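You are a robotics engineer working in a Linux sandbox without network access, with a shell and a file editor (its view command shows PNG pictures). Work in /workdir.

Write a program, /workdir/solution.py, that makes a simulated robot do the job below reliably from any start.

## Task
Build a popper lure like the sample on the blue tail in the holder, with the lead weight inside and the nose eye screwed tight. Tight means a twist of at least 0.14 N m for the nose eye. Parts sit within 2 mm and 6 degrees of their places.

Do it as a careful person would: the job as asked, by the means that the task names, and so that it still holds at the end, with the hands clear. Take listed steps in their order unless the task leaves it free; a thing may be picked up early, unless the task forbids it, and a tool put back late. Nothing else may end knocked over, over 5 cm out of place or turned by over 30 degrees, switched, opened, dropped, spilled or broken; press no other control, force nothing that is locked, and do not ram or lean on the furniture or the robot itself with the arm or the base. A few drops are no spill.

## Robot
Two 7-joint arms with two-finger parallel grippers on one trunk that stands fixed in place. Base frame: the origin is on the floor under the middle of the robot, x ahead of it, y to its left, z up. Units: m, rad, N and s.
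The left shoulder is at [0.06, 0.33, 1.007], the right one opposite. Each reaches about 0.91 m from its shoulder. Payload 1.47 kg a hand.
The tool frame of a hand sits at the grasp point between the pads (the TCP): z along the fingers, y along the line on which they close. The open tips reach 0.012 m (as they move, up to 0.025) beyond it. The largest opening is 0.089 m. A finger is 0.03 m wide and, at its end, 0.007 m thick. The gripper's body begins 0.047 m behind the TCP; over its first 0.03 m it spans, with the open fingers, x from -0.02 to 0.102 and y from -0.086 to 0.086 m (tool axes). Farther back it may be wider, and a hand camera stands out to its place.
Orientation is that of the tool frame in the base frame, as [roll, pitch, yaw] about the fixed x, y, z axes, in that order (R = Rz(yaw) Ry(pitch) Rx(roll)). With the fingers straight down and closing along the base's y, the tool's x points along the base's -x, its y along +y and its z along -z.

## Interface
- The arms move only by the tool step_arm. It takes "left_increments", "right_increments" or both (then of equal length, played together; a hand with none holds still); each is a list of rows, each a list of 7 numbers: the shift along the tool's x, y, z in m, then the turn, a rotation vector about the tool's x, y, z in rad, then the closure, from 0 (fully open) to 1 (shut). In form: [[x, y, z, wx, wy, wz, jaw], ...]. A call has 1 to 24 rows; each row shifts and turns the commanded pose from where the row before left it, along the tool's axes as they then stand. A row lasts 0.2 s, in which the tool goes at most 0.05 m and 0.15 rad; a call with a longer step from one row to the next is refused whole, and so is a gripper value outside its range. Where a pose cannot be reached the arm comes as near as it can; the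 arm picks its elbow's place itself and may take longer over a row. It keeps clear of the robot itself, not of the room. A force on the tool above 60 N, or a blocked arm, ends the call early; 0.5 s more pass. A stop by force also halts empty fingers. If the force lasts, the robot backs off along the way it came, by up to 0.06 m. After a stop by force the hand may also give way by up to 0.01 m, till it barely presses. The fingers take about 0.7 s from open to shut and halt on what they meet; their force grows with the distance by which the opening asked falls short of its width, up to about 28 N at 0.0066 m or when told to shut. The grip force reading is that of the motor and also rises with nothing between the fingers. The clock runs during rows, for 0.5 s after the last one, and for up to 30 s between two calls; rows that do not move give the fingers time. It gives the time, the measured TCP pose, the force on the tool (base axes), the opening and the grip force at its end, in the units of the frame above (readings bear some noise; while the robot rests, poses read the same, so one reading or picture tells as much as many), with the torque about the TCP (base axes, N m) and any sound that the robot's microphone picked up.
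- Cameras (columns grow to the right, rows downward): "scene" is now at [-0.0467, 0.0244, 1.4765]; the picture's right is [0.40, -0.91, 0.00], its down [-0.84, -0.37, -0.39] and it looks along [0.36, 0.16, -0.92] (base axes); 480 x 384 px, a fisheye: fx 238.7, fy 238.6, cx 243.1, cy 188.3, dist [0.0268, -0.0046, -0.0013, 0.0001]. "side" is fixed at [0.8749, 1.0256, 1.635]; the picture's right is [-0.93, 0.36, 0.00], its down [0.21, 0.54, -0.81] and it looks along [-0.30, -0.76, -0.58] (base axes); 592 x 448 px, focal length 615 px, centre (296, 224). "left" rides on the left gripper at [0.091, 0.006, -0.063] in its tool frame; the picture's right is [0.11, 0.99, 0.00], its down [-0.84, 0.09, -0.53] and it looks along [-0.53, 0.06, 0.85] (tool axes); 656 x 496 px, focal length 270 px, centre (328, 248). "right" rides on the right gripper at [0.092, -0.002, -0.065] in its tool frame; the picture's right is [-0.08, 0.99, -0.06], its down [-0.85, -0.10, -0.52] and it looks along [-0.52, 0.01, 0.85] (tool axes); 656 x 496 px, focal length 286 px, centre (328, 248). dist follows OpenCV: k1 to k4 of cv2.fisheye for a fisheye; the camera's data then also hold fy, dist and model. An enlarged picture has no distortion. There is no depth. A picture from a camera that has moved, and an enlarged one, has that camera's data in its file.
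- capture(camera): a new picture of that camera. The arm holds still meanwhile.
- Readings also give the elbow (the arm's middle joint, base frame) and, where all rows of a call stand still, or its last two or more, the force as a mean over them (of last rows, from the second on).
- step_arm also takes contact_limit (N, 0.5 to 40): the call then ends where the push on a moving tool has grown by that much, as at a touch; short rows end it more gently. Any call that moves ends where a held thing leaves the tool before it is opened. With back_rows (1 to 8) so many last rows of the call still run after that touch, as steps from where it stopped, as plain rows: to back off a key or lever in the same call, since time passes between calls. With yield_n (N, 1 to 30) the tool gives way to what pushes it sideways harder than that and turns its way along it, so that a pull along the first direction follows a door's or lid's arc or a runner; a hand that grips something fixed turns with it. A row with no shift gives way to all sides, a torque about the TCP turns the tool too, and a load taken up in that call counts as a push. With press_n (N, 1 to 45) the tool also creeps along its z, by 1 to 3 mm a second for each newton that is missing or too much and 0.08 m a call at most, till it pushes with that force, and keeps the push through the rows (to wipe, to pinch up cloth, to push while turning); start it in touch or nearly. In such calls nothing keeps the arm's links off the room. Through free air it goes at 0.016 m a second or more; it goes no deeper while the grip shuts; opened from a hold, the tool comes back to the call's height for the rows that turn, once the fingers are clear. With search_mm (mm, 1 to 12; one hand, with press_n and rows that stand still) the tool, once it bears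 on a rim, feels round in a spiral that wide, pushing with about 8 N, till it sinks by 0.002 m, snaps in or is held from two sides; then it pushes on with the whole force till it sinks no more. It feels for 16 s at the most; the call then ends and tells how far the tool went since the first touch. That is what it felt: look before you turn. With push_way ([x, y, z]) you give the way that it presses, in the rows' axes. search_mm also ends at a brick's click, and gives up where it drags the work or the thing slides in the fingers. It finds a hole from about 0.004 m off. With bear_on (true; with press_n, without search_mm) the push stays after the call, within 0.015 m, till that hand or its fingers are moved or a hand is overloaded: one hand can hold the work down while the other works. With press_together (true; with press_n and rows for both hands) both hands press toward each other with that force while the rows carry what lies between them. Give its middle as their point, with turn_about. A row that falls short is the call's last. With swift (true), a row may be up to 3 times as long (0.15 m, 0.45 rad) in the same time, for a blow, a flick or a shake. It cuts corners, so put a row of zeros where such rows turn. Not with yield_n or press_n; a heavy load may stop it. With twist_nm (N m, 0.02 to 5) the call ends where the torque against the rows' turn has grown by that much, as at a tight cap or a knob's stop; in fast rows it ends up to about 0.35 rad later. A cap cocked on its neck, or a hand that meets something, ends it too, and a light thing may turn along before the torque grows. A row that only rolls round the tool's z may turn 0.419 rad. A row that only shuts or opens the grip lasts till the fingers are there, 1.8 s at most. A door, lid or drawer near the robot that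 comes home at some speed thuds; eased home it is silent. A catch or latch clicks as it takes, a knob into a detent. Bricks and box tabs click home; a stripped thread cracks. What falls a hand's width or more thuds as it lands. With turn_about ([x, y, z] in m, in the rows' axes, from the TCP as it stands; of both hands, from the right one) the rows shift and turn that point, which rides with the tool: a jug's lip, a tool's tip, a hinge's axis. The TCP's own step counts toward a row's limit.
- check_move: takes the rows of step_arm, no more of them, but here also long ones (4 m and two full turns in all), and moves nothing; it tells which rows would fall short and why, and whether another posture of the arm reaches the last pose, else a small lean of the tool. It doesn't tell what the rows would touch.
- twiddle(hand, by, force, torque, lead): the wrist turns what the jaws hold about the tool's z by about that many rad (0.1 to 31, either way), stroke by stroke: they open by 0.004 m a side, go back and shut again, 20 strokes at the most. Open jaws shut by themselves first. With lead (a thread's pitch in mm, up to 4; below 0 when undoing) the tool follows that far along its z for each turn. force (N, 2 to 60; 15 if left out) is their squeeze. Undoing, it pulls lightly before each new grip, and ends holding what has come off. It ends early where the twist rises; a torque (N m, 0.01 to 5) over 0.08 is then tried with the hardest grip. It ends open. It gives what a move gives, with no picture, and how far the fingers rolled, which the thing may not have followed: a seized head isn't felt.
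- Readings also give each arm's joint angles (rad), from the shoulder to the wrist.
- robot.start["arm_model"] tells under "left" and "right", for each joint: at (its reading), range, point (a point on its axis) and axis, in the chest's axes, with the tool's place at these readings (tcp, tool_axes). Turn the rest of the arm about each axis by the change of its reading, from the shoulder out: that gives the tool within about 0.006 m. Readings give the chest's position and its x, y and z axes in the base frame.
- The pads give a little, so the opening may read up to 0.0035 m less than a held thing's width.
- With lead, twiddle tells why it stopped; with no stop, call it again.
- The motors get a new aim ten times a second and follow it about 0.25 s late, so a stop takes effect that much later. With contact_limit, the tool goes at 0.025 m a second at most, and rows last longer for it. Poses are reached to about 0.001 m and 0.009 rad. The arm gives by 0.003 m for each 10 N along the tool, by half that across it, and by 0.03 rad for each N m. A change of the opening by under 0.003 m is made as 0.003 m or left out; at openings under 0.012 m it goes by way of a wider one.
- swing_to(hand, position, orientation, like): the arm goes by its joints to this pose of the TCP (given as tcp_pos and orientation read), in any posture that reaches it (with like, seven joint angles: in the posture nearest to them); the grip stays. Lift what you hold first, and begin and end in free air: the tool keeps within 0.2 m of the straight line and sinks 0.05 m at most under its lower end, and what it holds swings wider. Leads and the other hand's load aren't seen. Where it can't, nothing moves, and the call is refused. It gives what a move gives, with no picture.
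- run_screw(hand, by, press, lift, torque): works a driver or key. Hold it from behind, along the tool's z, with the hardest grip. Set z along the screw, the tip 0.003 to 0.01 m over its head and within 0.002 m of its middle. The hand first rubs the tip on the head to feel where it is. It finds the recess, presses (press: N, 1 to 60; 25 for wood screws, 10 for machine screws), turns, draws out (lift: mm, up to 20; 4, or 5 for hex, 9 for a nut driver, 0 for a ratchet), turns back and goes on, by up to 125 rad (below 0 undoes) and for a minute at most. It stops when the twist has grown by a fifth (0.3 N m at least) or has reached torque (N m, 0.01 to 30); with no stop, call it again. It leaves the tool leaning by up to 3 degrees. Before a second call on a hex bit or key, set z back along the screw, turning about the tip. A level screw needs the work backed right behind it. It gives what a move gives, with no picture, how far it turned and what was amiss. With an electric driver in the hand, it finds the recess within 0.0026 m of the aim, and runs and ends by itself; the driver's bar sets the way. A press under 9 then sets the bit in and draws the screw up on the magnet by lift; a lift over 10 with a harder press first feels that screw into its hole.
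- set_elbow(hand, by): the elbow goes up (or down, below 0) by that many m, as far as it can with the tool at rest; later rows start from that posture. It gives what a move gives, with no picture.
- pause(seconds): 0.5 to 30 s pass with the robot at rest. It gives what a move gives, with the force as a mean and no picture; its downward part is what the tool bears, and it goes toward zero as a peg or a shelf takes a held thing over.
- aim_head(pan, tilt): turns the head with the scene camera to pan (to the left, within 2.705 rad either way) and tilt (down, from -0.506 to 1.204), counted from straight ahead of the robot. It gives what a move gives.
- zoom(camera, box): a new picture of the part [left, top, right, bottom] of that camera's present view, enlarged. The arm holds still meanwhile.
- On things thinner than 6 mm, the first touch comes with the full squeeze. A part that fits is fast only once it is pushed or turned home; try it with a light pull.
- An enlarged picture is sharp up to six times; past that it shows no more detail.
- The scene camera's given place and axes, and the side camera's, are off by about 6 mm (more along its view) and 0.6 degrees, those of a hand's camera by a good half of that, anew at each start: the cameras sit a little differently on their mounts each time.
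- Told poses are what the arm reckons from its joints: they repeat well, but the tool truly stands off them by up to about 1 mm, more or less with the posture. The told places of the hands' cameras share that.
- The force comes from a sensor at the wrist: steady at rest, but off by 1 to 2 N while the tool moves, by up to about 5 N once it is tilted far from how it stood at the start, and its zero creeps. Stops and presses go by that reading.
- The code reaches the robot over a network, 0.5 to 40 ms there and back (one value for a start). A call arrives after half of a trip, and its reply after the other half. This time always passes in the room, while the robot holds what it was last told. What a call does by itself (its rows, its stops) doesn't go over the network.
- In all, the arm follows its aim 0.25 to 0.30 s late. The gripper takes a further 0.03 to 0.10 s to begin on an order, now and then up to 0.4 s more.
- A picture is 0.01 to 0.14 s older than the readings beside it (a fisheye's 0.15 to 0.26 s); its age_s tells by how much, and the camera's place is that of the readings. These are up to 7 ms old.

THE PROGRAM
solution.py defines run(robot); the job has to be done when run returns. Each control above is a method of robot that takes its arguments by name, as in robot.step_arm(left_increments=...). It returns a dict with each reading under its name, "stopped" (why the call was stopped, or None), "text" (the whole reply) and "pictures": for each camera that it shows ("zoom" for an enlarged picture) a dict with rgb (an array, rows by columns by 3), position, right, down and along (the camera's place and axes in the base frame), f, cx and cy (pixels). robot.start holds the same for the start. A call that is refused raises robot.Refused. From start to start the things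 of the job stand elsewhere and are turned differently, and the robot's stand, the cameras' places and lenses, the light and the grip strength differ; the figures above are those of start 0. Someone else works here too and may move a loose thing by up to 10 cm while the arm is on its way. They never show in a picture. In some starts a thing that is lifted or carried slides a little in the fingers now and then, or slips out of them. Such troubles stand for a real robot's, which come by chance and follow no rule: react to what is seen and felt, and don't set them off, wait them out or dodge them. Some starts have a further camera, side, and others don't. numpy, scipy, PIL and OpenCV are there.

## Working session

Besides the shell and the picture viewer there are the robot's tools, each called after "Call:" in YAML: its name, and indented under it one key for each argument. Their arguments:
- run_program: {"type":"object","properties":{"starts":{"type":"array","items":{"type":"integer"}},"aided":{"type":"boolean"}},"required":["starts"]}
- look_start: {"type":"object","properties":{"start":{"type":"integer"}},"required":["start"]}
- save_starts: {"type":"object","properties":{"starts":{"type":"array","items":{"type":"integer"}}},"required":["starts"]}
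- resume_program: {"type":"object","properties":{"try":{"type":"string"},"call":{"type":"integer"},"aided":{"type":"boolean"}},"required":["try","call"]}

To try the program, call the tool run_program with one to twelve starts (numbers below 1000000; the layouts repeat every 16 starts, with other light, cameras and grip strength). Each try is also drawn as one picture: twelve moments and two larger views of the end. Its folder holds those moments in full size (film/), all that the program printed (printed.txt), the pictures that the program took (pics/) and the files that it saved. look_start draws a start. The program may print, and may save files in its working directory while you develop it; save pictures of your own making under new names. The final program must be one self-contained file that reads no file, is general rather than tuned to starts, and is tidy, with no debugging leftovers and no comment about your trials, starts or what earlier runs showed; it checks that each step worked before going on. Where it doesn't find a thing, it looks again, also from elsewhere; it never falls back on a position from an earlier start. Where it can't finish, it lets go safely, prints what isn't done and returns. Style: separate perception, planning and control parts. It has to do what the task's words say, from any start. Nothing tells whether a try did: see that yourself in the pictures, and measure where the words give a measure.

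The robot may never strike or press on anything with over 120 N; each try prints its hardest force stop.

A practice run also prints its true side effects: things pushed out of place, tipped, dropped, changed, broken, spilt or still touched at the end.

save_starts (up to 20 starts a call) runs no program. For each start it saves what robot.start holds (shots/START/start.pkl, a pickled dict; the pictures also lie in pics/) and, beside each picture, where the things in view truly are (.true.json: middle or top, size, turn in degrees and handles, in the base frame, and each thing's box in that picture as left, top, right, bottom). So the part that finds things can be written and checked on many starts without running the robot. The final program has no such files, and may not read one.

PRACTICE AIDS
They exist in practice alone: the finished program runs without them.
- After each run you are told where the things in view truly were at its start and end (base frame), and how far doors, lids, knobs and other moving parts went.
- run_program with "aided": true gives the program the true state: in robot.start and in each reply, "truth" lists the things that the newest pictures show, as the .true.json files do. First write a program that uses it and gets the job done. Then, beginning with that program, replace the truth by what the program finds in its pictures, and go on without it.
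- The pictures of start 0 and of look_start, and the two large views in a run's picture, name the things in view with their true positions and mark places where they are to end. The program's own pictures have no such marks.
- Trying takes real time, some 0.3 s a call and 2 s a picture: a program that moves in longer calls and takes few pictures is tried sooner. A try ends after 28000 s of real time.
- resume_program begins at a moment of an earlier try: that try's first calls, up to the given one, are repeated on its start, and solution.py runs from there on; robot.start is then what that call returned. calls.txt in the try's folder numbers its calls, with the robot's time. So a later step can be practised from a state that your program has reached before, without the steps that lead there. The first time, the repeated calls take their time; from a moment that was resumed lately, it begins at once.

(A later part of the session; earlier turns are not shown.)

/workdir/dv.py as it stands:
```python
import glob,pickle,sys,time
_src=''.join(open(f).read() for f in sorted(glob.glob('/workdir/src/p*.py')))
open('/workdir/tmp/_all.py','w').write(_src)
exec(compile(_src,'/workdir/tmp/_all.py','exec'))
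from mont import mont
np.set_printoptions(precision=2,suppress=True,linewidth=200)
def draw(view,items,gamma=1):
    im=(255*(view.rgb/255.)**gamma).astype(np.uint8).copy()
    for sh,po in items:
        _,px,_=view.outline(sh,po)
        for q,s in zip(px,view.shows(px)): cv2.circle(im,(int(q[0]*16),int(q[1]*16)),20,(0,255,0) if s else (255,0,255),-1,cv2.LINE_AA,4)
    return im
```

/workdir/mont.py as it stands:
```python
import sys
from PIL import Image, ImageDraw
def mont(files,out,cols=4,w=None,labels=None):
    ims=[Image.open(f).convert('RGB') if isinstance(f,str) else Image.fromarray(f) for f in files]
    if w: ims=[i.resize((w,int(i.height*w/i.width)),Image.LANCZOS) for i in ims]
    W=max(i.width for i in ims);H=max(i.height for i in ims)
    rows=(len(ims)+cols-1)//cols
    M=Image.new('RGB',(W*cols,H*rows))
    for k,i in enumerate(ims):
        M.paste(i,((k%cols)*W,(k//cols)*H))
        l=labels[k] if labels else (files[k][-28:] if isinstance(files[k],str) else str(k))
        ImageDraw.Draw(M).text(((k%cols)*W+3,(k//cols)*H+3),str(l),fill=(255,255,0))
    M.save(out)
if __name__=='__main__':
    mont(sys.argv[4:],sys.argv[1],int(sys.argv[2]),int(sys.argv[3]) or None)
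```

```bash
cd /workdir && cat lib0.py e3.py v3.py; for f in v4.py v5.py v6.py v7.py; do echo "#### $f"; cat $f; done
```

```text
import numpy as np, pickle
from scipy.spatial.transform import Rotation as Rot
DOWN=np.array([[-1.,0,0],[0,1,0],[0,0,-1]])
def Rz(a): return Rot.from_rotvec([0,0,a]).as_matrix()
def Ry(a): return Rot.from_rotvec([0,a,0]).as_matrix()
def Rx(a): return Rot.from_rotvec([a,0,0]).as_matrix()
def proj(c,P):
    d=np.asarray(P,float)-np.array(c['position'])
    z=d@np.array(c['along'])
    return np.stack([c['cx']+c['f']*(d@np.array(c['right']))/z,c['cy']+c['f']*(d@np.array(c['down']))/z],-1)
class Arm:
    def __init__(s,robot,side,st):
        s.r=robot;s.side=side;s.st=st;s.jaw=0.
    @property
    def last(s): return s.st['last']
    @property
    def p(s): return np.array(s.last[s.side+'_tcp_pos'])
    @property
    def R(s): return Rot.from_euler('xyz',s.last[s.side+'_orientation']).as_matrix()
    def g(s,k): return s.last[s.side+'_'+k]
    def step(s,rows,**kw):
        r=s.r.step_arm(**{s.side+'_increments':[[float(v) for v in x] for x in rows]},**kw); s.st['last']=r
        return r
    def rows(s,p,R,v=0.04,w=0.14,jaw=None):
        if jaw is not None: s.jaw=jaw
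        p0,R0=s.p,s.R
        if R is None:R=R0
        rv=Rot.from_matrix(R0.T@R).as_rotvec(); d=np.asarray(p)-p0
        n=int(max(1,np.ceil(np.linalg.norm(d)/v),np.ceil(np.linalg.norm(rv)/w)))
        rows=[]
        for i in range(n):
            Ri=R0@Rot.from_rotvec(rv*i/n).as_matrix()
            rows.append([*(Ri.T@d/n),*(rv/n),s.jaw])
        return rows
    def go(s,p,R=None,v=0.04,w=0.14,jaw=None,**kw):
        if R is None:R=s.R
        rows=s.rows(p,R,v,w,jaw)
        for i in range(0,len(rows),24):
            r=s.step(rows[i:i+24],**kw)
            if r['stopped']: break
        print(s.side,'go',np.round(p,4),'err mm',np.round((s.p-p)*1000,1),'rot',np.round(Rot.from_matrix(s.R@R.T).as_rotvec(),3),r['stopped'],'F',s.g('contact_force'),'w',s.g('gripper_width'),'t',r['time'],s.g('joint angles'))
        return r
    def zoom(s,P,size):
        c=s.r.capture(camera=s.side)['pictures'][s.side]
        uv=proj(c,P); z=(np.array(P)-c['position'])@np.array(c['along']); h=size/z*c['f']/2
        box=[int(max(0,uv[0]-h*1.32)),int(max(0,uv[1]-h)),int(min(655,uv[0]+h*1.32)),int(min(495,uv[1]+h))]
        r=s.r.zoom(camera=s.side,box=box)
        z=r['pictures']['zoom']

        return z
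SH={'left':np.array([.06,.33,1.007]),'right':np.array([.06,-.33,1.007])}
def tool(az,lean):
    return Rz(np.radians(az))@Ry(-np.radians(lean))@np.diag([1.,-1,-1])
def swing(A,p,R,like=None):
    kw={} if like is None else {'like':like}
    r=A.r.swing_to(hand=A.side,position=list(map(float,p)),orientation=list(map(float,Rot.from_matrix(R).as_euler('xyz'))),**kw);A.st['last']=r
    print('swing',A.side,np.round((A.p-p)*1000,1),np.round(Rot.from_matrix(A.R@R.T).as_rotvec(),3),r['stopped'],r['time'],A.g('joint angles'))
def slack(side,p,R):
    z=R[:,2];v=p-.247*z-SH[side];a=v@z
    return .649-np.hypot(a,np.linalg.norm(v-a*z)-.076)
def run(robot):
    st={'last':robot.start}
    L=Arm(robot,'left',st);R=Arm(robot,'right',st)
    T={t['name']:t for t in robot.start['truth']}
    out=[]
    def park(A):
        s=1 if A.side=='left' else -1
        swing(A,[0.42,s*0.33,1.12],tool(0,30),[0,-0.5,0,2.0,0,1.0,0])
    def keep(tag,A,z): out.append((tag,A.side,z,A.p,A.R,A.g('gripper_width')))
    park(L);park(R)
    for A,y in((L,.17),(R,-.12)):
        r=A.go([0.52,y,1.08],tool(0,35)); print(r['pictures'].keys())
        r=robot.capture(camera=A.side);T.update({t['name']:t for t in r['truth']})
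        keep('survey',A,r['pictures'][A.side])
        for b in([100,30,340,212],[316,30,556,212],[100,180,340,362],[316,180,556,362]):
            r=robot.zoom(camera=A.side,box=b);T.update({t['name']:t for t in r['truth']})
            keep('tile',A,r['pictures']['zoom'])
    park(R)
    tail=np.array(T['blue lure tail']['centre']);tip=tail+[0,0,.085];top=tip-[0,0,.103]
    for A in(L,R):
        rad=np.degrees(np.arctan2(*(tip-SH[A.side])[1::-1]))
        for daz,lean,off in((0,25,(-.0,0,.05)),(-50,38,(.0,0,.055)),(0,60,(.02,0.0,.08)),(50,38,(.0,0,.055)),(0,40,(.12,0,.09))):
            Rt=tool(rad+daz,lean);p=tip-Rt@np.array(off);p[2]=max(p[2],tip[2]+.045)
            print('slack',slack(A.side,p,Rt))
            if daz==-50: print(robot.check_move(**{A.side+'_increments':[[float(v) for v in x] for x in A.rows(p+[.2,0,0],Rt,1,1)]}))
            A.go(p,Rt);st['last']=robot.pause(seconds=0.5)
            keep('top',A,A.zoom(top,.085));keep('tip',A,A.zoom(tip-[0,0,.02],.05))
        A.go(A.p+[-.08,0,.05],tool(rad,33))
        for n in ['lead weight','nose eye','white lure body','silver hook collar','red lure head']:
            c=np.array(T[n]['centre'])
            if (c[1]>0)!=(A.side=='left'):continue
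            rad=np.degrees(np.arctan2(*(c-SH[A.side])[1::-1]))
            for daz,lean,back in((-40,30,-.02),(40,45,.12)):
                Rt=tool(rad+daz,lean);p=c-back*Rz(np.radians(rad+daz))[:,0];p[2]=tip[2]+.05
                print('slack',slack(A.side,p,Rt))
                A.go(p,Rt);st['last']=robot.pause(seconds=0.5)
                keep(n,A,A.zoom(c,.055 if n[:4] in('lead','nose') else .085))
        A.go(A.p+[-.03,0,.05]);park(A)
    pickle.dump((out,T),open('out.pkl','wb'))
from dv import *
D={s:pickle.load(open(f'runs/006_start{s}/out.pkl','rb')) for s in(0,1,5,7,11,14)}
TOP=Shape(Lathe([(0,-1),(17,-1),(17.5,0),(0,0)],[2]))
TIP=Shape(Lathe([(0,-1),(.5,-1),(1,0),(0,0)],[2]))
cal={}
for s,(out,T) in D.items():
  for side in('left','right'):
    tip0=np.array(T['blue lure tail']['centre'])+[0,0,.085];top0=tip0-[0,0,.103]
    tops=[View(e[2]) for e in out if e[0]=='top' and e[1]==side];tips=[View(e[2]) for e in out if e[0]=='tip' and e[1]==side]
    obs=[]
    for v,w in zip(tops,tips):
        sc,p=slide_outline(v,TOP,Pose(top0),.015,.0006)
        su,p=fit_outline([v],TOP,p,[.01,.01,.01,0,0,0])
        sc2,q=slide_outline(w,TIP,p.shifted([0,0,.103]),.003,.00008)
        su2,q=fit_outline([w],TIP,q,[.01,.01,0,0,0,0],reach=.0003)
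        obs.append((v,p.p,w,q.p,su2))
    def res(x):
        m=Pose(x[:3],rotation(x[3:6]));r=[]
        for v,p,w,q,su in obs:
            a=v.told.inverse()(p);b=(v.told*m).inverse()(x[6:9]);r+=[*((a[:2]/a[2]-b[:2]/b[2])*b[2]/1e-4),(a[2]*x[12]-b[2])/3e-4]
            a=w.told.inverse()(q);b=(w.told*m).inverse()(x[9:12]);r+=[*((a[:2]/a[2]-b[:2]/b[2])*b[2]/1e-4)]
        return np.r_[r,x[:3]/.004,x[3:6]/.006]
    o=least_squares(res,np.r_[np.zeros(6),top0,tip0,1],loss='cauchy',f_scale=2,x_scale=1e-3);x=o.x
    sd=np.sqrt(np.diag(np.linalg.inv(o.jac.T@o.jac)))
    print(s,side[0],'m',x[:6]*1e3,'tip-true',(x[9:12]-tip0)*1e3,'tip-top',(x[9:12]-x[6:9])*1e3,'scale %.4f'%x[12],'rms %.2f max %.1f'%(np.sqrt(np.median(o.fun[:25]**2)),np.abs(o.fun[:25]).max()),np.array([k[4] for k in obs]))
    cal[s,side]=(Pose(x[:3],rotation(x[3:6])).__dict__,x[6:9],x[9:12])
print(sd*1e3)
pickle.dump(cal,open('tmp/cal.pkl','wb'))
#### v4.py
from dv import *
D={s:pickle.load(open(f'runs/006_start{s}/out.pkl','rb')) for s in(0,1,5,7,11,14)}
cal=pickle.load(open('tmp/cal.pkl','rb'))
def torus(R,r,place):
    k=r*0.414
    return Lathe([(R-r,-k),(R-k,-r),(R+k,-r),(R+r,-k),(R+r,k),(R+k,r),(R-k,r),(R-r,k)],range(8),place=place)
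SH={'lead weight':Shape(Lathe([(2.5,1.5),(4,0),(6,0),(7,1),(7,19),(6,20),(4,20),(2.5,18.5)],range(8),[3])),
'white lure body':Shape(Lathe([(2.5,0),(17.5,0),(19.8,22.5),(21,45),(2.5,45)],[0,1,3,4],[1,2])),
'silver hook collar':Shape(Lathe([(2.5,1.5),(4,0),(20,0),(21,1),(21,7),(20,8),(4,8),(2.5,6.5)],range(8),[3]),torus(4.3,1.2,Pose([.0255,0,.004]))),
'red lure head':Shape(Lathe([(2.5,0),(21,0),(21.5,25),(22.5,48),(20.5,48),(15,42),(9,39),(2.5,38)],[0,1,3,4,7],[1,2]),*[Lathe([(0,-1),(6,-1),(6,0.5),(5,1.3),(3,1.3),(0,1.3)],[2,4],place=Pose([0,s*.021,.028],rotation([-s*np.pi/2,0,0]))) for s in(1,-1)]),
'nose eye':Shape(Lathe([(0,0),(2.2,0),(6.2,0),(7,.8),(7,11.2),(6.2,12),(0,12)],[1,2,3,4,5],[3]),torus(9,2,Pose([0,0,.022],rotation([np.pi/2,0,0]))))}
ims=[]
for n,sh in SH.items():
  for s,(out,T) in D.items():
    es=[e for e in out if e[0]==n];side=es[0][1];m,top,tip=cal[s,side];table=tip[2]-.173
    vs=[View(e[2],Pose(**m)) for e in es]
    t=T[n];p=Pose([*t['centre'][:2],table],rotation([0,0,t['yaw']*DEG]))
    if n=='nose eye':
        c=[]
        for sg in(0,np.pi):
            R=rotation([0,0,t['yaw']*DEG+sg])@rotation([100*DEG,0,0]);q=Pose(np.array([*t['centre'][:2],table+.0052])-R@[0,0,.0165],R)
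            c.append(slide_outline(vs[0],sh,q,.004,.0003))
        p=max(c,key=lambda k:k[0])[1]
    su,q=fit_outline(vs,sh,p,[.002,.002,0,0,0,.1])
    print(n,s,'%.2f'%su,(q.p-p.p)*1e3,'%.1f'%((q.yaw-p.yaw)/DEG))
    if s in(0,5):
        for v in vs:
            im=draw(v,[(sh,q)]);_,px,_=v.outline(sh,q);c=(px.min(0)+px.max(0))/2;h=np.ptp(px,axis=0).max()/2+15
            ims.append(cv2.warpAffine(im,np.array([[1,0,h-c[0]],[0,1,h-c[1]]])*190/h,(380,380)))
mont(ims,'tmp/a.png',4)
#### v5.py
exec(open('v4.py').read().split('ims=[]')[0])
from scipy.optimize import minimize
def eye(x):
    rh,r0,z1,r2,z2,r3,z3,zc,R,r,k,t=x
    return Shape(Lathe([(0,0),(rh,0),(r0,0),(7,z1),(r2,z2),(r3,z3),(0,z3)],[1,2,3,4],[3,4]),
      Lathe([(R-r,0),(R-k,-t),(R+k,-t),(R+r,0),(R+k,t),(R-k,t)],range(6),place=Pose([0,0,zc*MM],rotation([np.pi/2,0,0]))))
x0=np.array([2.1,6.2,.8,5.8,11,3,13,22,9,2,.9,1.8])
n='nose eye';sh=eye(x0);ims=[];V=[]
def rect(v,q,xr,zr,res,y=0):
    A,Z=np.meshgrid(np.arange(*xr,res),np.arange(*zr,res));P=np.dstack([A,0*A+y,Z])*MM
    im=cv2.remap(v.rgb,v.project(q(P)).astype(np.float32),None,cv2.INTER_CUBIC)
    for g in range(-40,60):
        x=int((g-xr[0])/res);yy=int((g-zr[0])/res);c=(255,0,0) if g%5==0 else (0,255,0)
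        if 0<=x<im.shape[1]: im[::10 if g%5 else 3,x]=c
        if 0<=yy<im.shape[0] and g%5==0: im[yy,::3]=c
    return im
for s,(out,T) in D.items():
    es=[e for e in out if e[0]==n];side=es[0][1];m,top,tip=cal[s,side];table=tip[2]-.173;t=T[n]
    for e in es:
        v=View(e[2],Pose(**m));c=[]
        for sg in(0,np.pi):
            R=rotation([0,0,t['yaw']*DEG+sg])@rotation([100*DEG,0,0]);q=Pose(np.array([*t['centre'][:2],table+.0045])-R@[0,0,.0165],R)
            c.append(slide_outline(v,sh,q,.004,.0003))
        p=max(c,key=lambda k:k[0])[1]
        su,q=fit_outline([v],sh,p,[.002,.002,0,0,0,.1],reach=.0006)
        e_=q.inverse()(v.camera.p)
        print(s,[round(k[0],2) for k in c],'%.2f'%su,unit(e_));V.append((v,q))
ims=[rect(*V[i],(-13,13),(-3,36),.05) for i in(4,0,1)]
mont(ims,'tmp/a.png',3)
#### v6.py
from dv import *
st=pickle.load(open('shots/0/start.pkl','rb'))
K={h:Kinematics(st['arm_model'][h],Pose(st['chest position'],np.array(st['chest axes']).T)) for h in('left','right')}
def sv(k,q):
    t,p,a=k.forward(q);return np.linalg.svd(np.c_[np.cross(a,t.p-p),.3*a])[1][-1]
t=time.time();n=0
for h,P in(('right',(.733,.02,.99)),('right',(.62,-.065,.99)),('left',(.733,.02,1.03)),('right',(.514,-.177,.83)),('left',(.511,.235,.83)),('left',(.511,.235,1.04))):
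  k=K[h];P=np.array(P);print(h,P)
  for lean in(0,12,22,30,36,50,75):
    row=''
    for daz in(-75,-60,-45,-30,0,30,45,60,75):
        R=tool_axes(k.bearing(P)+daz*DEG,lean*DEG);q=k.posture(Pose(P-.02*R[:,2],R));n+=1
        row+=' ---------------' if q is None else ' [%4.1f %4.0f %3.0f]'%(q[5],k.elbow_out(q)*1e3,sv(k,q)*1e3)
    print('%2d'%lean,row)
print((time.time()-t)/n)
for P in((.733,.02,.99),(.62,-.065,.99),(.684,.125,.99)):
  k=K['right'];P=np.array(P)
  f=lambda d:(lambda R:Pose(P-.02*R[:,2],R))(tool_axes(k.bearing(P)+d*DEG,36*DEG))
  q=k.posture(f(0));o=[]
  for d in list(range(0,46,5))+(list(range(45,-46,-5))+list(range(-45,46,5)))*8:
    q=k.follow(f(d),q)
    if q is None: break
    if abs(d)==45:o.append(round(k.elbow_out(q)*1e3))
  print(o[::2])
#### v7.py
from dv import *
D={s:pickle.load(open(f'runs/006_start{s}/out.pkl','rb')) for s in(0,1,5,7,11,14)}
cal=pickle.load(open('tmp/cal.pkl','rb'))
def rect(v,q,xr,yr,res,z=0,g=5):
    A,B=np.meshgrid(np.arange(*xr,res),np.arange(*yr,res));P=np.dstack([A,B,0*A+z])*MM
    im=cv2.remap(v.rgb,v.project(q(P)).astype(np.float32),None,cv2.INTER_CUBIC)
    for k in range(-200,200,g):
        x=int((k-xr[0])/res);yy=int((k-yr[0])/res);c=(255,0,0) if k==0 else (0,255,0)
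        if 0<=x<im.shape[1]: im[::4,x]=c
        if 0<=yy<im.shape[0]: im[yy,::4]=c
    return im
SC=Shape(Lathe([(0,-1),(3,-1),(3.5,0),(0,0)],[2]))
ims=[]
for s,(out,T) in D.items():
    m,top,tip=cal[s,'left'];q=Pose(tip-[0,0,.1],rotation([0,0,T['blue lure tail']['yaw']*DEG]))
    vs=[View(e[2],Pose(**m)) for e in out if e[0]=='top' and e[1]=='left']
    for sg in(1,-1):
        p=q*Pose([sg*.028,0,-.035]);rays=[]
        for v in vs:
            _,a=slide_outline(v,SC,p,.004,.0002);_,a=fit_outline([v],SC,a,[.002,.002,0,0,0,0],reach=.0008);rays.append((v.camera.p,unit(a.p-v.camera.p)))
        A=sum(np.eye(3)-np.outer(d,d) for c,d in rays);b=sum((np.eye(3)-np.outer(d,d))@c for c,d in rays)
        print(s,q.inverse()(np.linalg.solve(A,b))*1e3,end=' ')
    print()
    if s==0: ims+=[rect(vs[i],q,(-45,45),(-32,32),.15,-35) for i in(1,4)]+[draw(vs[2],[(TAIL,q)])]
    if s in(0,5,14):
        t=T['lure sample'];vs=[View(e[2],Pose(**cal[s,e[1]][0])) for e in out if e[0]=='survey']
        R=rotation([0,0,t['yaw']*DEG])@rotation([0,np.pi/2,0]);p=Pose(np.array([*t['centre'][:2],tip[2]-.173+.027])-R@[0,0,.026],R)
        sc,p=slide_outline(vs[0],SAMPLE,p,.03,.001);su,p=fit_outline(vs,SAMPLE,p,[.005,.005,.005,0,0,.05],reach=.004)
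        print('sample',sc,su,q.inverse()(p.p)*1e3);c=vs[0].project(p.p).astype(int)
        ims.append(cv2.resize(draw(vs[0],[(SAMPLE,p)])[max(c[1]-50,0):c[1]+50,c[0]-80:c[0]+120],None,fx=3,fy=3))
mont(ims,'tmp/a.png',3,600)
```

View /workdir/start0/pics/000_side.png

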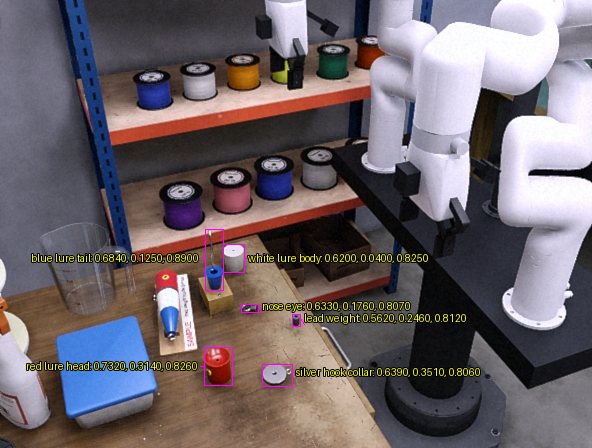

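```bash
cd /workdir && python3 - <<'E'
from dv import *
D={s:pickle.load(open(f'runs/006_start{s}/out.pkl','rb')) for s in(0,1,5,7,11,14)}
out,T=D[0]
for k,v in T.items(): print(k,{a:b for a,b in v.items() if a not in('name','box')})
ims=[e[2]['rgb'] for s in (0,7,14) for e in D[s][0] if e[0]=='survey']
mont(ims,'tmp/a.png',2,656)
st=pickle.load(open('shots/0/start.pkl','rb'));print(st.keys());print(st['pictures'].keys());print({k:v for k,v in st['pictures']['scene'].items() if k!='rgb'})
E
ls runs runs/006_start0
```

```text
lead weight {'centre': [0.562, 0.246, 0.812], 'size': [0.014, 0.014, 0.02], 'yaw': -33.0, 'tilt': 0, 'foot_top_z': [0.802, 0.822]}
white lure body {'centre': [0.62, 0.04, 0.825], 'size': [0.042, 0.042, 0.045], 'yaw': 171.0, 'tilt': 0, 'foot_top_z': [0.802, 0.847]}
silver hook collar {'centre': [0.639, 0.351, 0.806], 'size': [0.052, 0.042, 0.008], 'yaw': 175.0, 'tilt': 0, 'foot_top_z': [0.802, 0.81]}
red lure head {'centre': [0.732, 0.314, 0.826], 'size': [0.045, 0.045, 0.048], 'yaw': -65.0, 'tilt': 0, 'foot_top_z': [0.802, 0.85]}
nose eye {'centre': [0.633, 0.176, 0.807], 'size': [0.022, 0.014, 0.033], 'yaw': 55.0, 'tilt': 100, 'foot_top_z': [0.797, 0.817]}
blue lure tail {'centre': [0.684, 0.125, 0.89], 'size': [0.035, 0.035, 0.17], 'yaw': -89.0, 'tilt': 0, 'foot_top_z': [0.805, 0.975]}
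lure sample {'centre': [0.769, 0.133, 0.827], 'size': [0.216, 0.066, 0.05], 'yaw': -99.0, 'tilt': 0, 'foot_top_z': [0.802, 0.852]}
large lead pyramid sinker {'centre': [0.575, 0.273, 0.676], 'size': [0.029, 0.068, 0.031], 'yaw': 82.0, 'tilt': 2, 'foot_top_z': [0.659, 0.692]}
tackle drawer {'centre': [0.677, 0.246, 0.683], 'handles': [[0.467, 0.241, 0.697]], 'moves': 'slides', 'axis': [-1.0, -0.03, 0.0], 'now': 0.0453, 'shut_open': [0.0, 0.32]}
dict_keys(['stopped', 'text', 'time', 'left_tcp_pos', 'left_orientation', 'left_contact_force', 'left_ft_torque', 'left_gripper_width', 'left_grasp_force', 'left_joint angles', 'left_elbow', 'right_tcp_pos', 'right_orientation', 'right_contact_force', 'right_ft_torque', 'right_gripper_width', 'right_grasp_force', 'right_joint angles', 'right_elbow', 'chest position', 'chest axes', 'head pan, tilt', 'pictures', 'arm_model'])
dict_keys(['scene', 'right', 'left', 'side'])
{'position': array([-0.05,  0.02,  1.48]), 'right': array([ 0.4 , -0.91,  0.  ]), 'down': array([-0.84, -0.37, -0.39]), 'along': array([ 0.36,  0.16, -0.92]), 'f': 238.7, 'cx': 243.1, 'cy': 188.3, 'fy': 238.6, 'dist': array([ 0.03, -0.  , -0.  ,  0.  ]), 'model': 'fisheye', 'age_s': 0.19}
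runs:
002_start13
003_start0
004_start13
005_start13
006_start0
006_start1
006_start11
006_start14
006_start5
006_start7

runs/006_start0:
calls.txt
film
film.png
out.pkl
pics
printed.txt
solution.py
```

View /workdir/tmp/a.png

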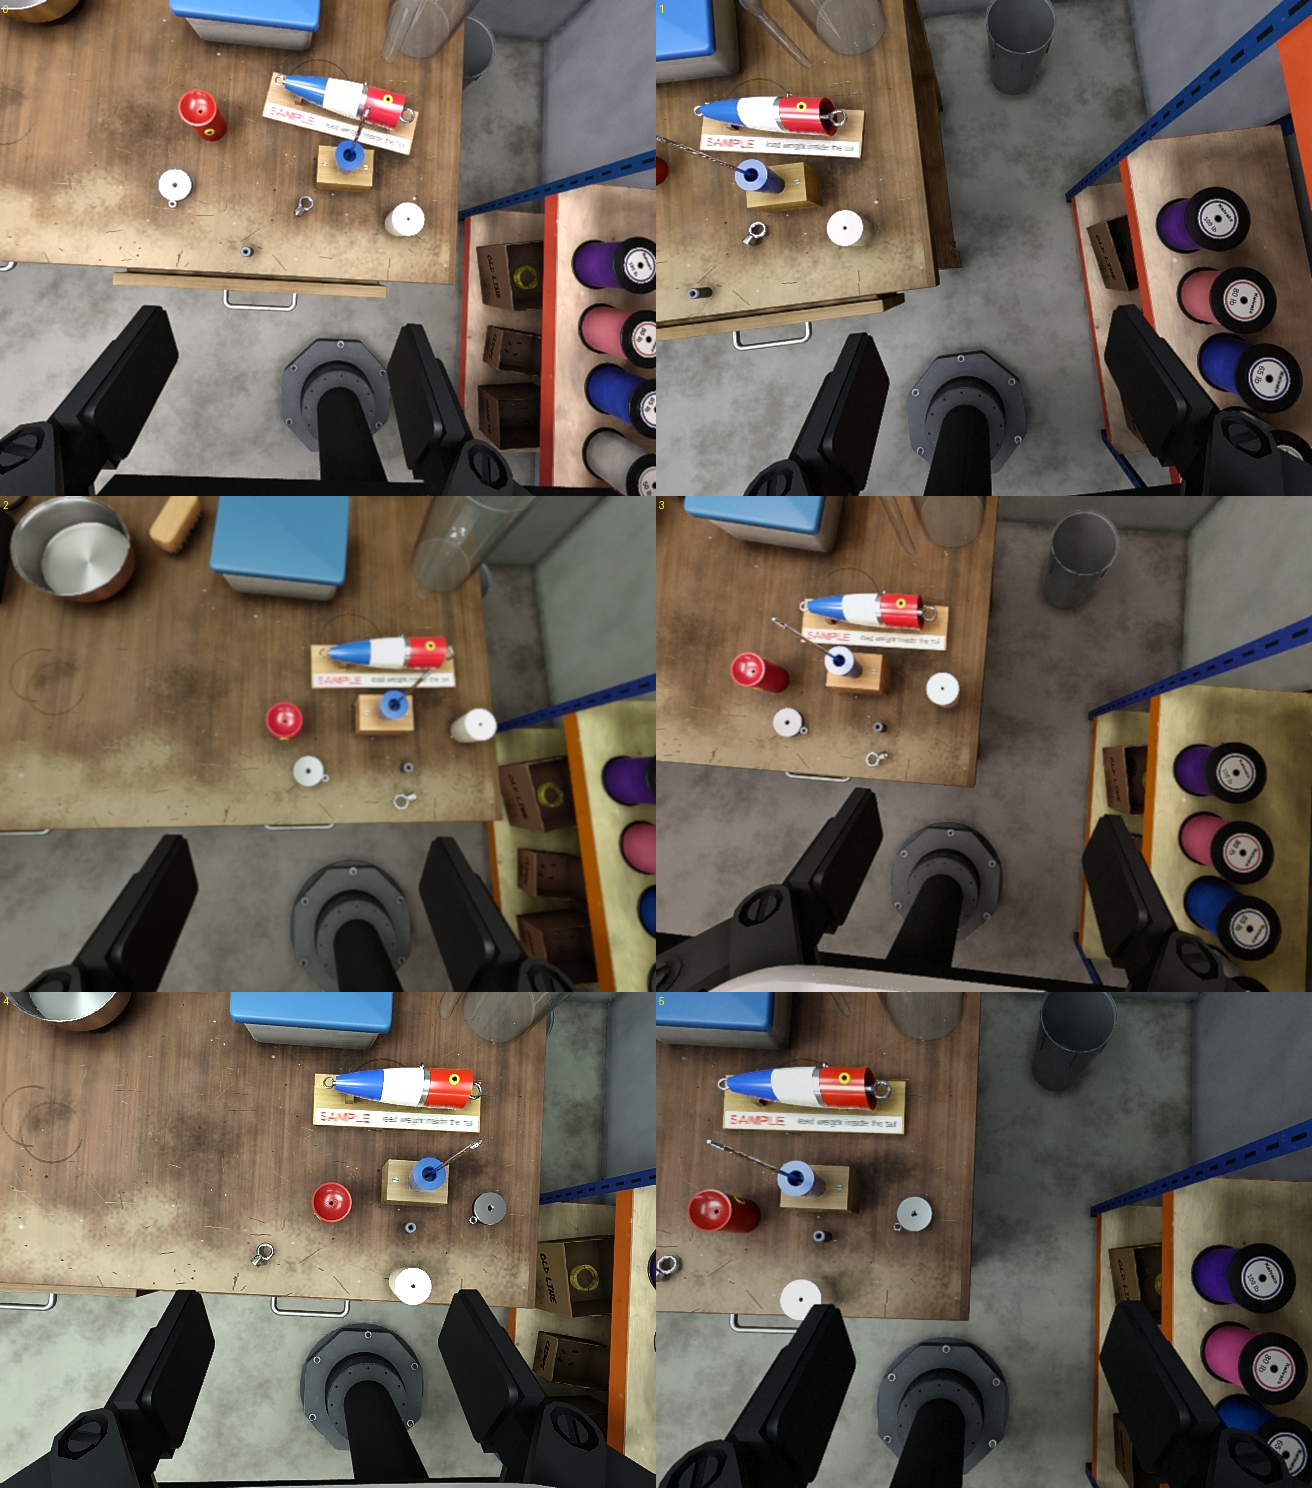

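```bash
cd /workdir && python3 - <<'E'
import pickle,numpy as np
out,T=pickle.load(open('runs/006_start0/out.pkl','rb'))
print({k:repr(v) for k,v in out[1][2].items() if k!='rgb'}, repr(out[1][3]))
print({k:repr(v) for k,v in out[0][2].items() if k!='rgb'})
st=pickle.load(open('shots/0/start.pkl','rb'));print(st['arm_model']['left']['range'])
print({k:repr(v) for k,v in st['pictures']['left'].items() if k!='rgb'})
E
head -c 3500 runs/006_start0/printed.txt; head -20 runs/006_start0/calls.txt
python3 - <<'E'
import json,glob
for s in range(16):
    T={}
    for f in glob.glob(f'/workdir/shots/{s}/**/*.true.json',recursive=True):
        d=json.load(open(f))
        d=d if isinstance(d,list) else d.get('things',d)
        for t in d: T[t['name']]=t
    print(s,' | '.join('%s %.2f %.2f %4.0f'%(n.split()[-1],*T[n]['centre'][:2],T[n]['yaw']) if n in T else '-' for n in ['blue lure tail','lead weight','white lure body','silver hook collar','red lure head','nose eye']))
E
```

```text
{'position': 'array([0.5584, 0.1634, 1.1826])', 'right': 'array([ 0.0845, -0.9939,  0.0705])', 'down': 'array([-0.9952, -0.0878, -0.0431])', 'along': 'array([ 0.0491, -0.0665, -0.9966])', 'f': '735.5', 'cx': '622.3', 'cy': '594.1', 'age_s': '0.049'} array([0.519 , 0.1684, 1.0802])
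{'position': 'array([0.5582, 0.1634, 1.1828])', 'right': 'array([ 0.0849, -0.9939,  0.0703])', 'down': 'array([-0.9952, -0.0881, -0.0428])', 'along': 'array([ 0.0488, -0.0663, -0.9966])', 'f': '269.9', 'cx': '328.0', 'cy': '248.0', 'age_s': '0.052'}
[[-3.05433, 3.05433], [-2.02458, 2.05949], [-3.05433, 3.05433], [-0.05236, 3.15905], [-3.05433, 3.05433], [-1.65806, 3.10669], [-3.05433, 3.05433]]
{'position': 'array([0.328 , 0.4148, 1.1566])', 'right': 'array([-0.1097,  0.994 ,  0.0037])', 'down': 'array([0.8404, 0.0907, 0.5343])', 'along': 'array([ 0.5308,  0.0616, -0.8453])', 'f': '269.9', 'cx': '328.0', 'cy': '248.0', 'age_s': '0.045'}
swing left [-0.4  0.  -0.1] [ 0.001 -0.     0.003] None 4.0 [-0.433, -0.86, 0.288, 2.454, 0.36, 1.021, -0.291]
swing right [-0.4 -0.6  0. ] [ 0.001 -0.003 -0.002] None 7.2 [-0.44, -0.862, 0.288, 2.456, 0.37, 1.021, -0.302]
left go [0.52 0.17 1.08] err mm [-1.  -1.6  0.2] rot [-0.003  0.002 -0.002] None F [1.0, 2.0, 0.8] w 0.0889 t 8.8 [-0.548, -0.571, 0.829, 2.306, 0.377, 0.665, 0.093]
dict_keys([])
right go [ 0.52 -0.12  1.08] err mm [ 0.3  1.  -0.6] rot [ 0.001 -0.    -0.001] None F [-2.6, -0.7, 0.1] w 0.0889 t 10.7 [-0.616, -0.56, 0.981, 2.231, 0.354, 0.679, 0.213]
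dict_keys([])
swing right [-0.4  0.1  0.3] [-0.     0.002  0.002] None 12.5 [-0.44, -0.86, 0.288, 2.452, 0.368, 1.026, -0.302]
slack 0.1431598784078213
left go [0.6639 0.1316 1.0203] err mm [-0.3 -0.5 -0.5] rot [ 0.     0.001 -0.004] None F [0.4, 1.7, 0.5] w 0.0889 t 14.1 [-0.592, 0.421, 1.065, 1.735, -0.538, 0.803, 0.333]
slack 0.13158804348271436
{'stopped': None, 'text': 'left hand would fall short: row 1 (row 1: the arm is stretched; short by 0.048 m and 0.209 rad; no clear posture reaches the last pose from here)', 'left hand would fall short': 'row 1 (row 1: the arm is stretched; short by 0.048 m and 0.209 rad; no clear posture reaches the last pose from here)', 'truth': [{'name': 'lead weight', 'centre': [0.562, 0.246, 0.812], 'size': [0.014, 0.014, 0.02], 'yaw': -33.0, 'tilt': 0, 'foot_top_z': [0.802, 0.822]}, {'name': 'white lure body', 'centre': [0.62, 0.04, 0.825], 'size': [0.042, 0.042, 0.045], 'yaw': 171.0, 'tilt': 0, 'foot_top_z': [0.802, 0.847]}, {'name': 'silver hook collar', 'centre': [0.639, 0.351, 0.806], 'size': [0.052, 0.042, 0.008], 'yaw': 175.0, 'tilt': 0, 'foot_top_z': [0.802, 0.81]}, {'name': 'red lure head', 'centre': [0.732, 0.314, 0.826], 'size': [0.045, 0.045, 0.048], 'yaw': -65.0, 'tilt': 0, 'foot_top_z': [0.802, 0.85]}, {'name': 'nose eye', 'centre': [0.633, 0.176, 0.807], 'size': [0.022, 0.014, 0.033], 'yaw': 55.0, 'tilt': 100, 'foot_top_z': [0.797, 0.817]}, {'name': 'blue lure tail', 'centre': [0.684, 0.125, 0.89], 'size': [0.035, 0.035, 0.17], 'yaw': -89.0, 'tilt': 0, 'foot_top_z': [0.805, 0.975]}, {'name': 'lure sample', 'centre': [0.769, 0.133, 0.827], 'size': [0.216, 0.066, 0.05], 'yaw': -99.0, 'tilt': 0, 'foot_top_z': [0.802, 0.852]}, {'name': 'measuring jug', 'centre': [0.904, 0.039, 0.875], 'size': [0.173, 0.12, 0.145], 'yaw': 148.0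, 'tilt': 0, 'foot_top_z': [0.802, 0.947], 'handles': [[0.836, 0.081, 0.882]]}, {'name': 'blue tub lid', 'centre': [0.91, 0.266, 0.859], 'size': [0.178, 0.138, 0.01], 'yaw': -89.0, 'tilt': 0, 'foot_top_z': [0.854, 0.864]}, {'name': 'white rinse tub', 'centre': [0.91, 0.266, 0.832], 'size': [0.17, 0.13, 0.06], 'yaw': -89.0, 'tilt': 0, 'foot_top_z': [0.802, 0.862]}, {'name': 'tackle drawer', 'centre': [0.677, 0.246, 0.683], 'handles': [[0.467, 0.241, 0.697]], 'moves': 'slides', 'axis': [-1.0, -0.03, 0.0], 'now': 0.0453, 'shut_open': [0.0, 0.32]}, {'name': 'degreaser bottle trigger', 'centre': [1.027, 0.297, 1.027], 'handles': [[1.023, 0.302, 1.022]], 'moves': 'turns', 'axis': [-0.83, -0.55, 0.0], 'pivot': [1.029, 0.293, 1.05], 'now': -0.0, 'shut_open': [0.0, 20.0]}, {'name': 'degreaser bottle', 'centre': [1.047, 0.266, 0.937], 'size': [0.111, 0.058, 0.27], 'yaw': -57.0, 'tilt': 0, 'foot_top_z': [0.802, 1.072]}], 'pictures': {}}
left go [0.6714 0.1564 1.02  ] err mm [-0.1  0.4  0.3] rot [ 0.001 -0.003  0.002] None F [0.4, 0.7, 1.5] w 0.0889 t 17.4 [-0.929, 0.874, 1.443, 1.688, -0.454, 0.853, -0.731]
slack 0.31 4.0 s swing_to
2 7.2 s swing_to
3 8.8 s step_arm
4 8.8 s capture
5 8.8 s zoom
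6 8.8 s zoom
7 8.8 s zoom
8 8.9 s zoom
9 10.7 s step_arm
10 10.8 s capture
11 10.8 s zoom
12 10.8 s zoom
13 10.8 s zoom
14 10.8 s zoom
15 12.5 s swing_to
16 14.1 s step_arm
17 15.1 s pause
18 15.2 s capture
19 15.2 s zoom
20 15.2 s capture
0 tail 0.68 0.12  -89 | weight 0.56 0.25  -33 | body 0.62 0.04  171 | collar 0.64 0.35  175 | head 0.73 0.31  -65 | eye 0.63 0.18   55
1 tail 0.70 0.04  -89 | weight 0.70 0.15 -109 | body 0.64 0.18 -162 | collar 0.62 0.09 -102 | head 0.59 -0.01 -119 | eye 0.57 -0.08   79
2 tail 0.69 -0.02  -88 | weight 0.71 0.15   79 | body 0.58 -0.16  137 | collar 0.67 0.09 -172 | head 0.66 -0.15  -21 | eye 0.57 0.04  -31
3 tail 0.64 0.07  -88 | weight 0.51 0.23    0 | body 0.54 0.08  -58 | collar 0.61 0.16  178 | head 0.59 0.27  -13 | eye 0.54 -0.08   40
4 tail 0.62 -0.07  -93 | weight 0.53 0.16  103 | body 0.64 -0.13   49 | collar 0.57 0.04   10 | head 0.51 -0.18  -52 | eye 0.58 0.09 -167
5 tail 0.62 0.08  -83 | weight 0.51 0.03  -34 | body 0.51 0.14  -46 | collar 0.62 0.26  102 | head 0.55 0.21  -38 | eye 0.64 -0.05   76
6 - | weight 0.52 0.08  120 | body 0.53 -0.01   11 | collar 0.53 0.21   84 | head 0.66 0.25    3 | eye 0.55 0.04 -153
7 tail 0.65 0.07  -89 | weight 0.58 0.04  -28 | body 0.64 -0.05 -128 | collar 0.57 0.17 -111 | head 0.64 0.21   88 | eye 0.54 0.04 -156
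8 tail 0.65 0.09  -88 | weight 0.61 0.33  130 | body 0.66 0.01 -178 | collar 0.58 0.20  178 | head 0.56 0.02   22 | eye 0.70 -0.05  -68
9 - | weight 0.71 0.24    3 | body 0.62 0.03  -94 | collar 0.70 0.05  169 | head 0.64 0.26  -88 | eye 0.65 0.34  111
10 - | weight 0.68 -0.24 -138 | body 0.62 0.16  127 | collar 0.60 -0.04  -75 | head 0.71 0.07   10 | eye 0.64 -0.13  153
11 tail 0.71 0.04  -93 | weight 0.71 0.14  154 | body 0.68 -0.06  -57 | collar 0.70 0.20  151 | head 0.60 -0.05  135 | eye 0.64 0.09   67
12 tail 0.67 0.03  -88 | weight 0.72 -0.09  -70 | body 0.59 0.18   93 | collar 0.65 0.28  172 | head 0.61 0.12   87 | eye 0.61 -0.03   25
13 - | weight 0.69 -0.04 -144 | body 0.63 -0.00  104 | collar 0.72 0.19  -22 | head 0.65 0.12  -30 | eye 0.69 -0.12   -3
14 tail 0.63 0.06  -93 | weight 0.58 0.06 -135 | body 0.51 0.07   50 | collar 0.60 -0.04  126 | head 0.60 0.16   43 | eye 0.54 0.24   51
15 - | weight 0.57 0.19   31 | body 0.69 0.15 -166 | collar 0.65 0.03  125 | head 0.73 0.28  141 | eye 0.63 0.14  156
```

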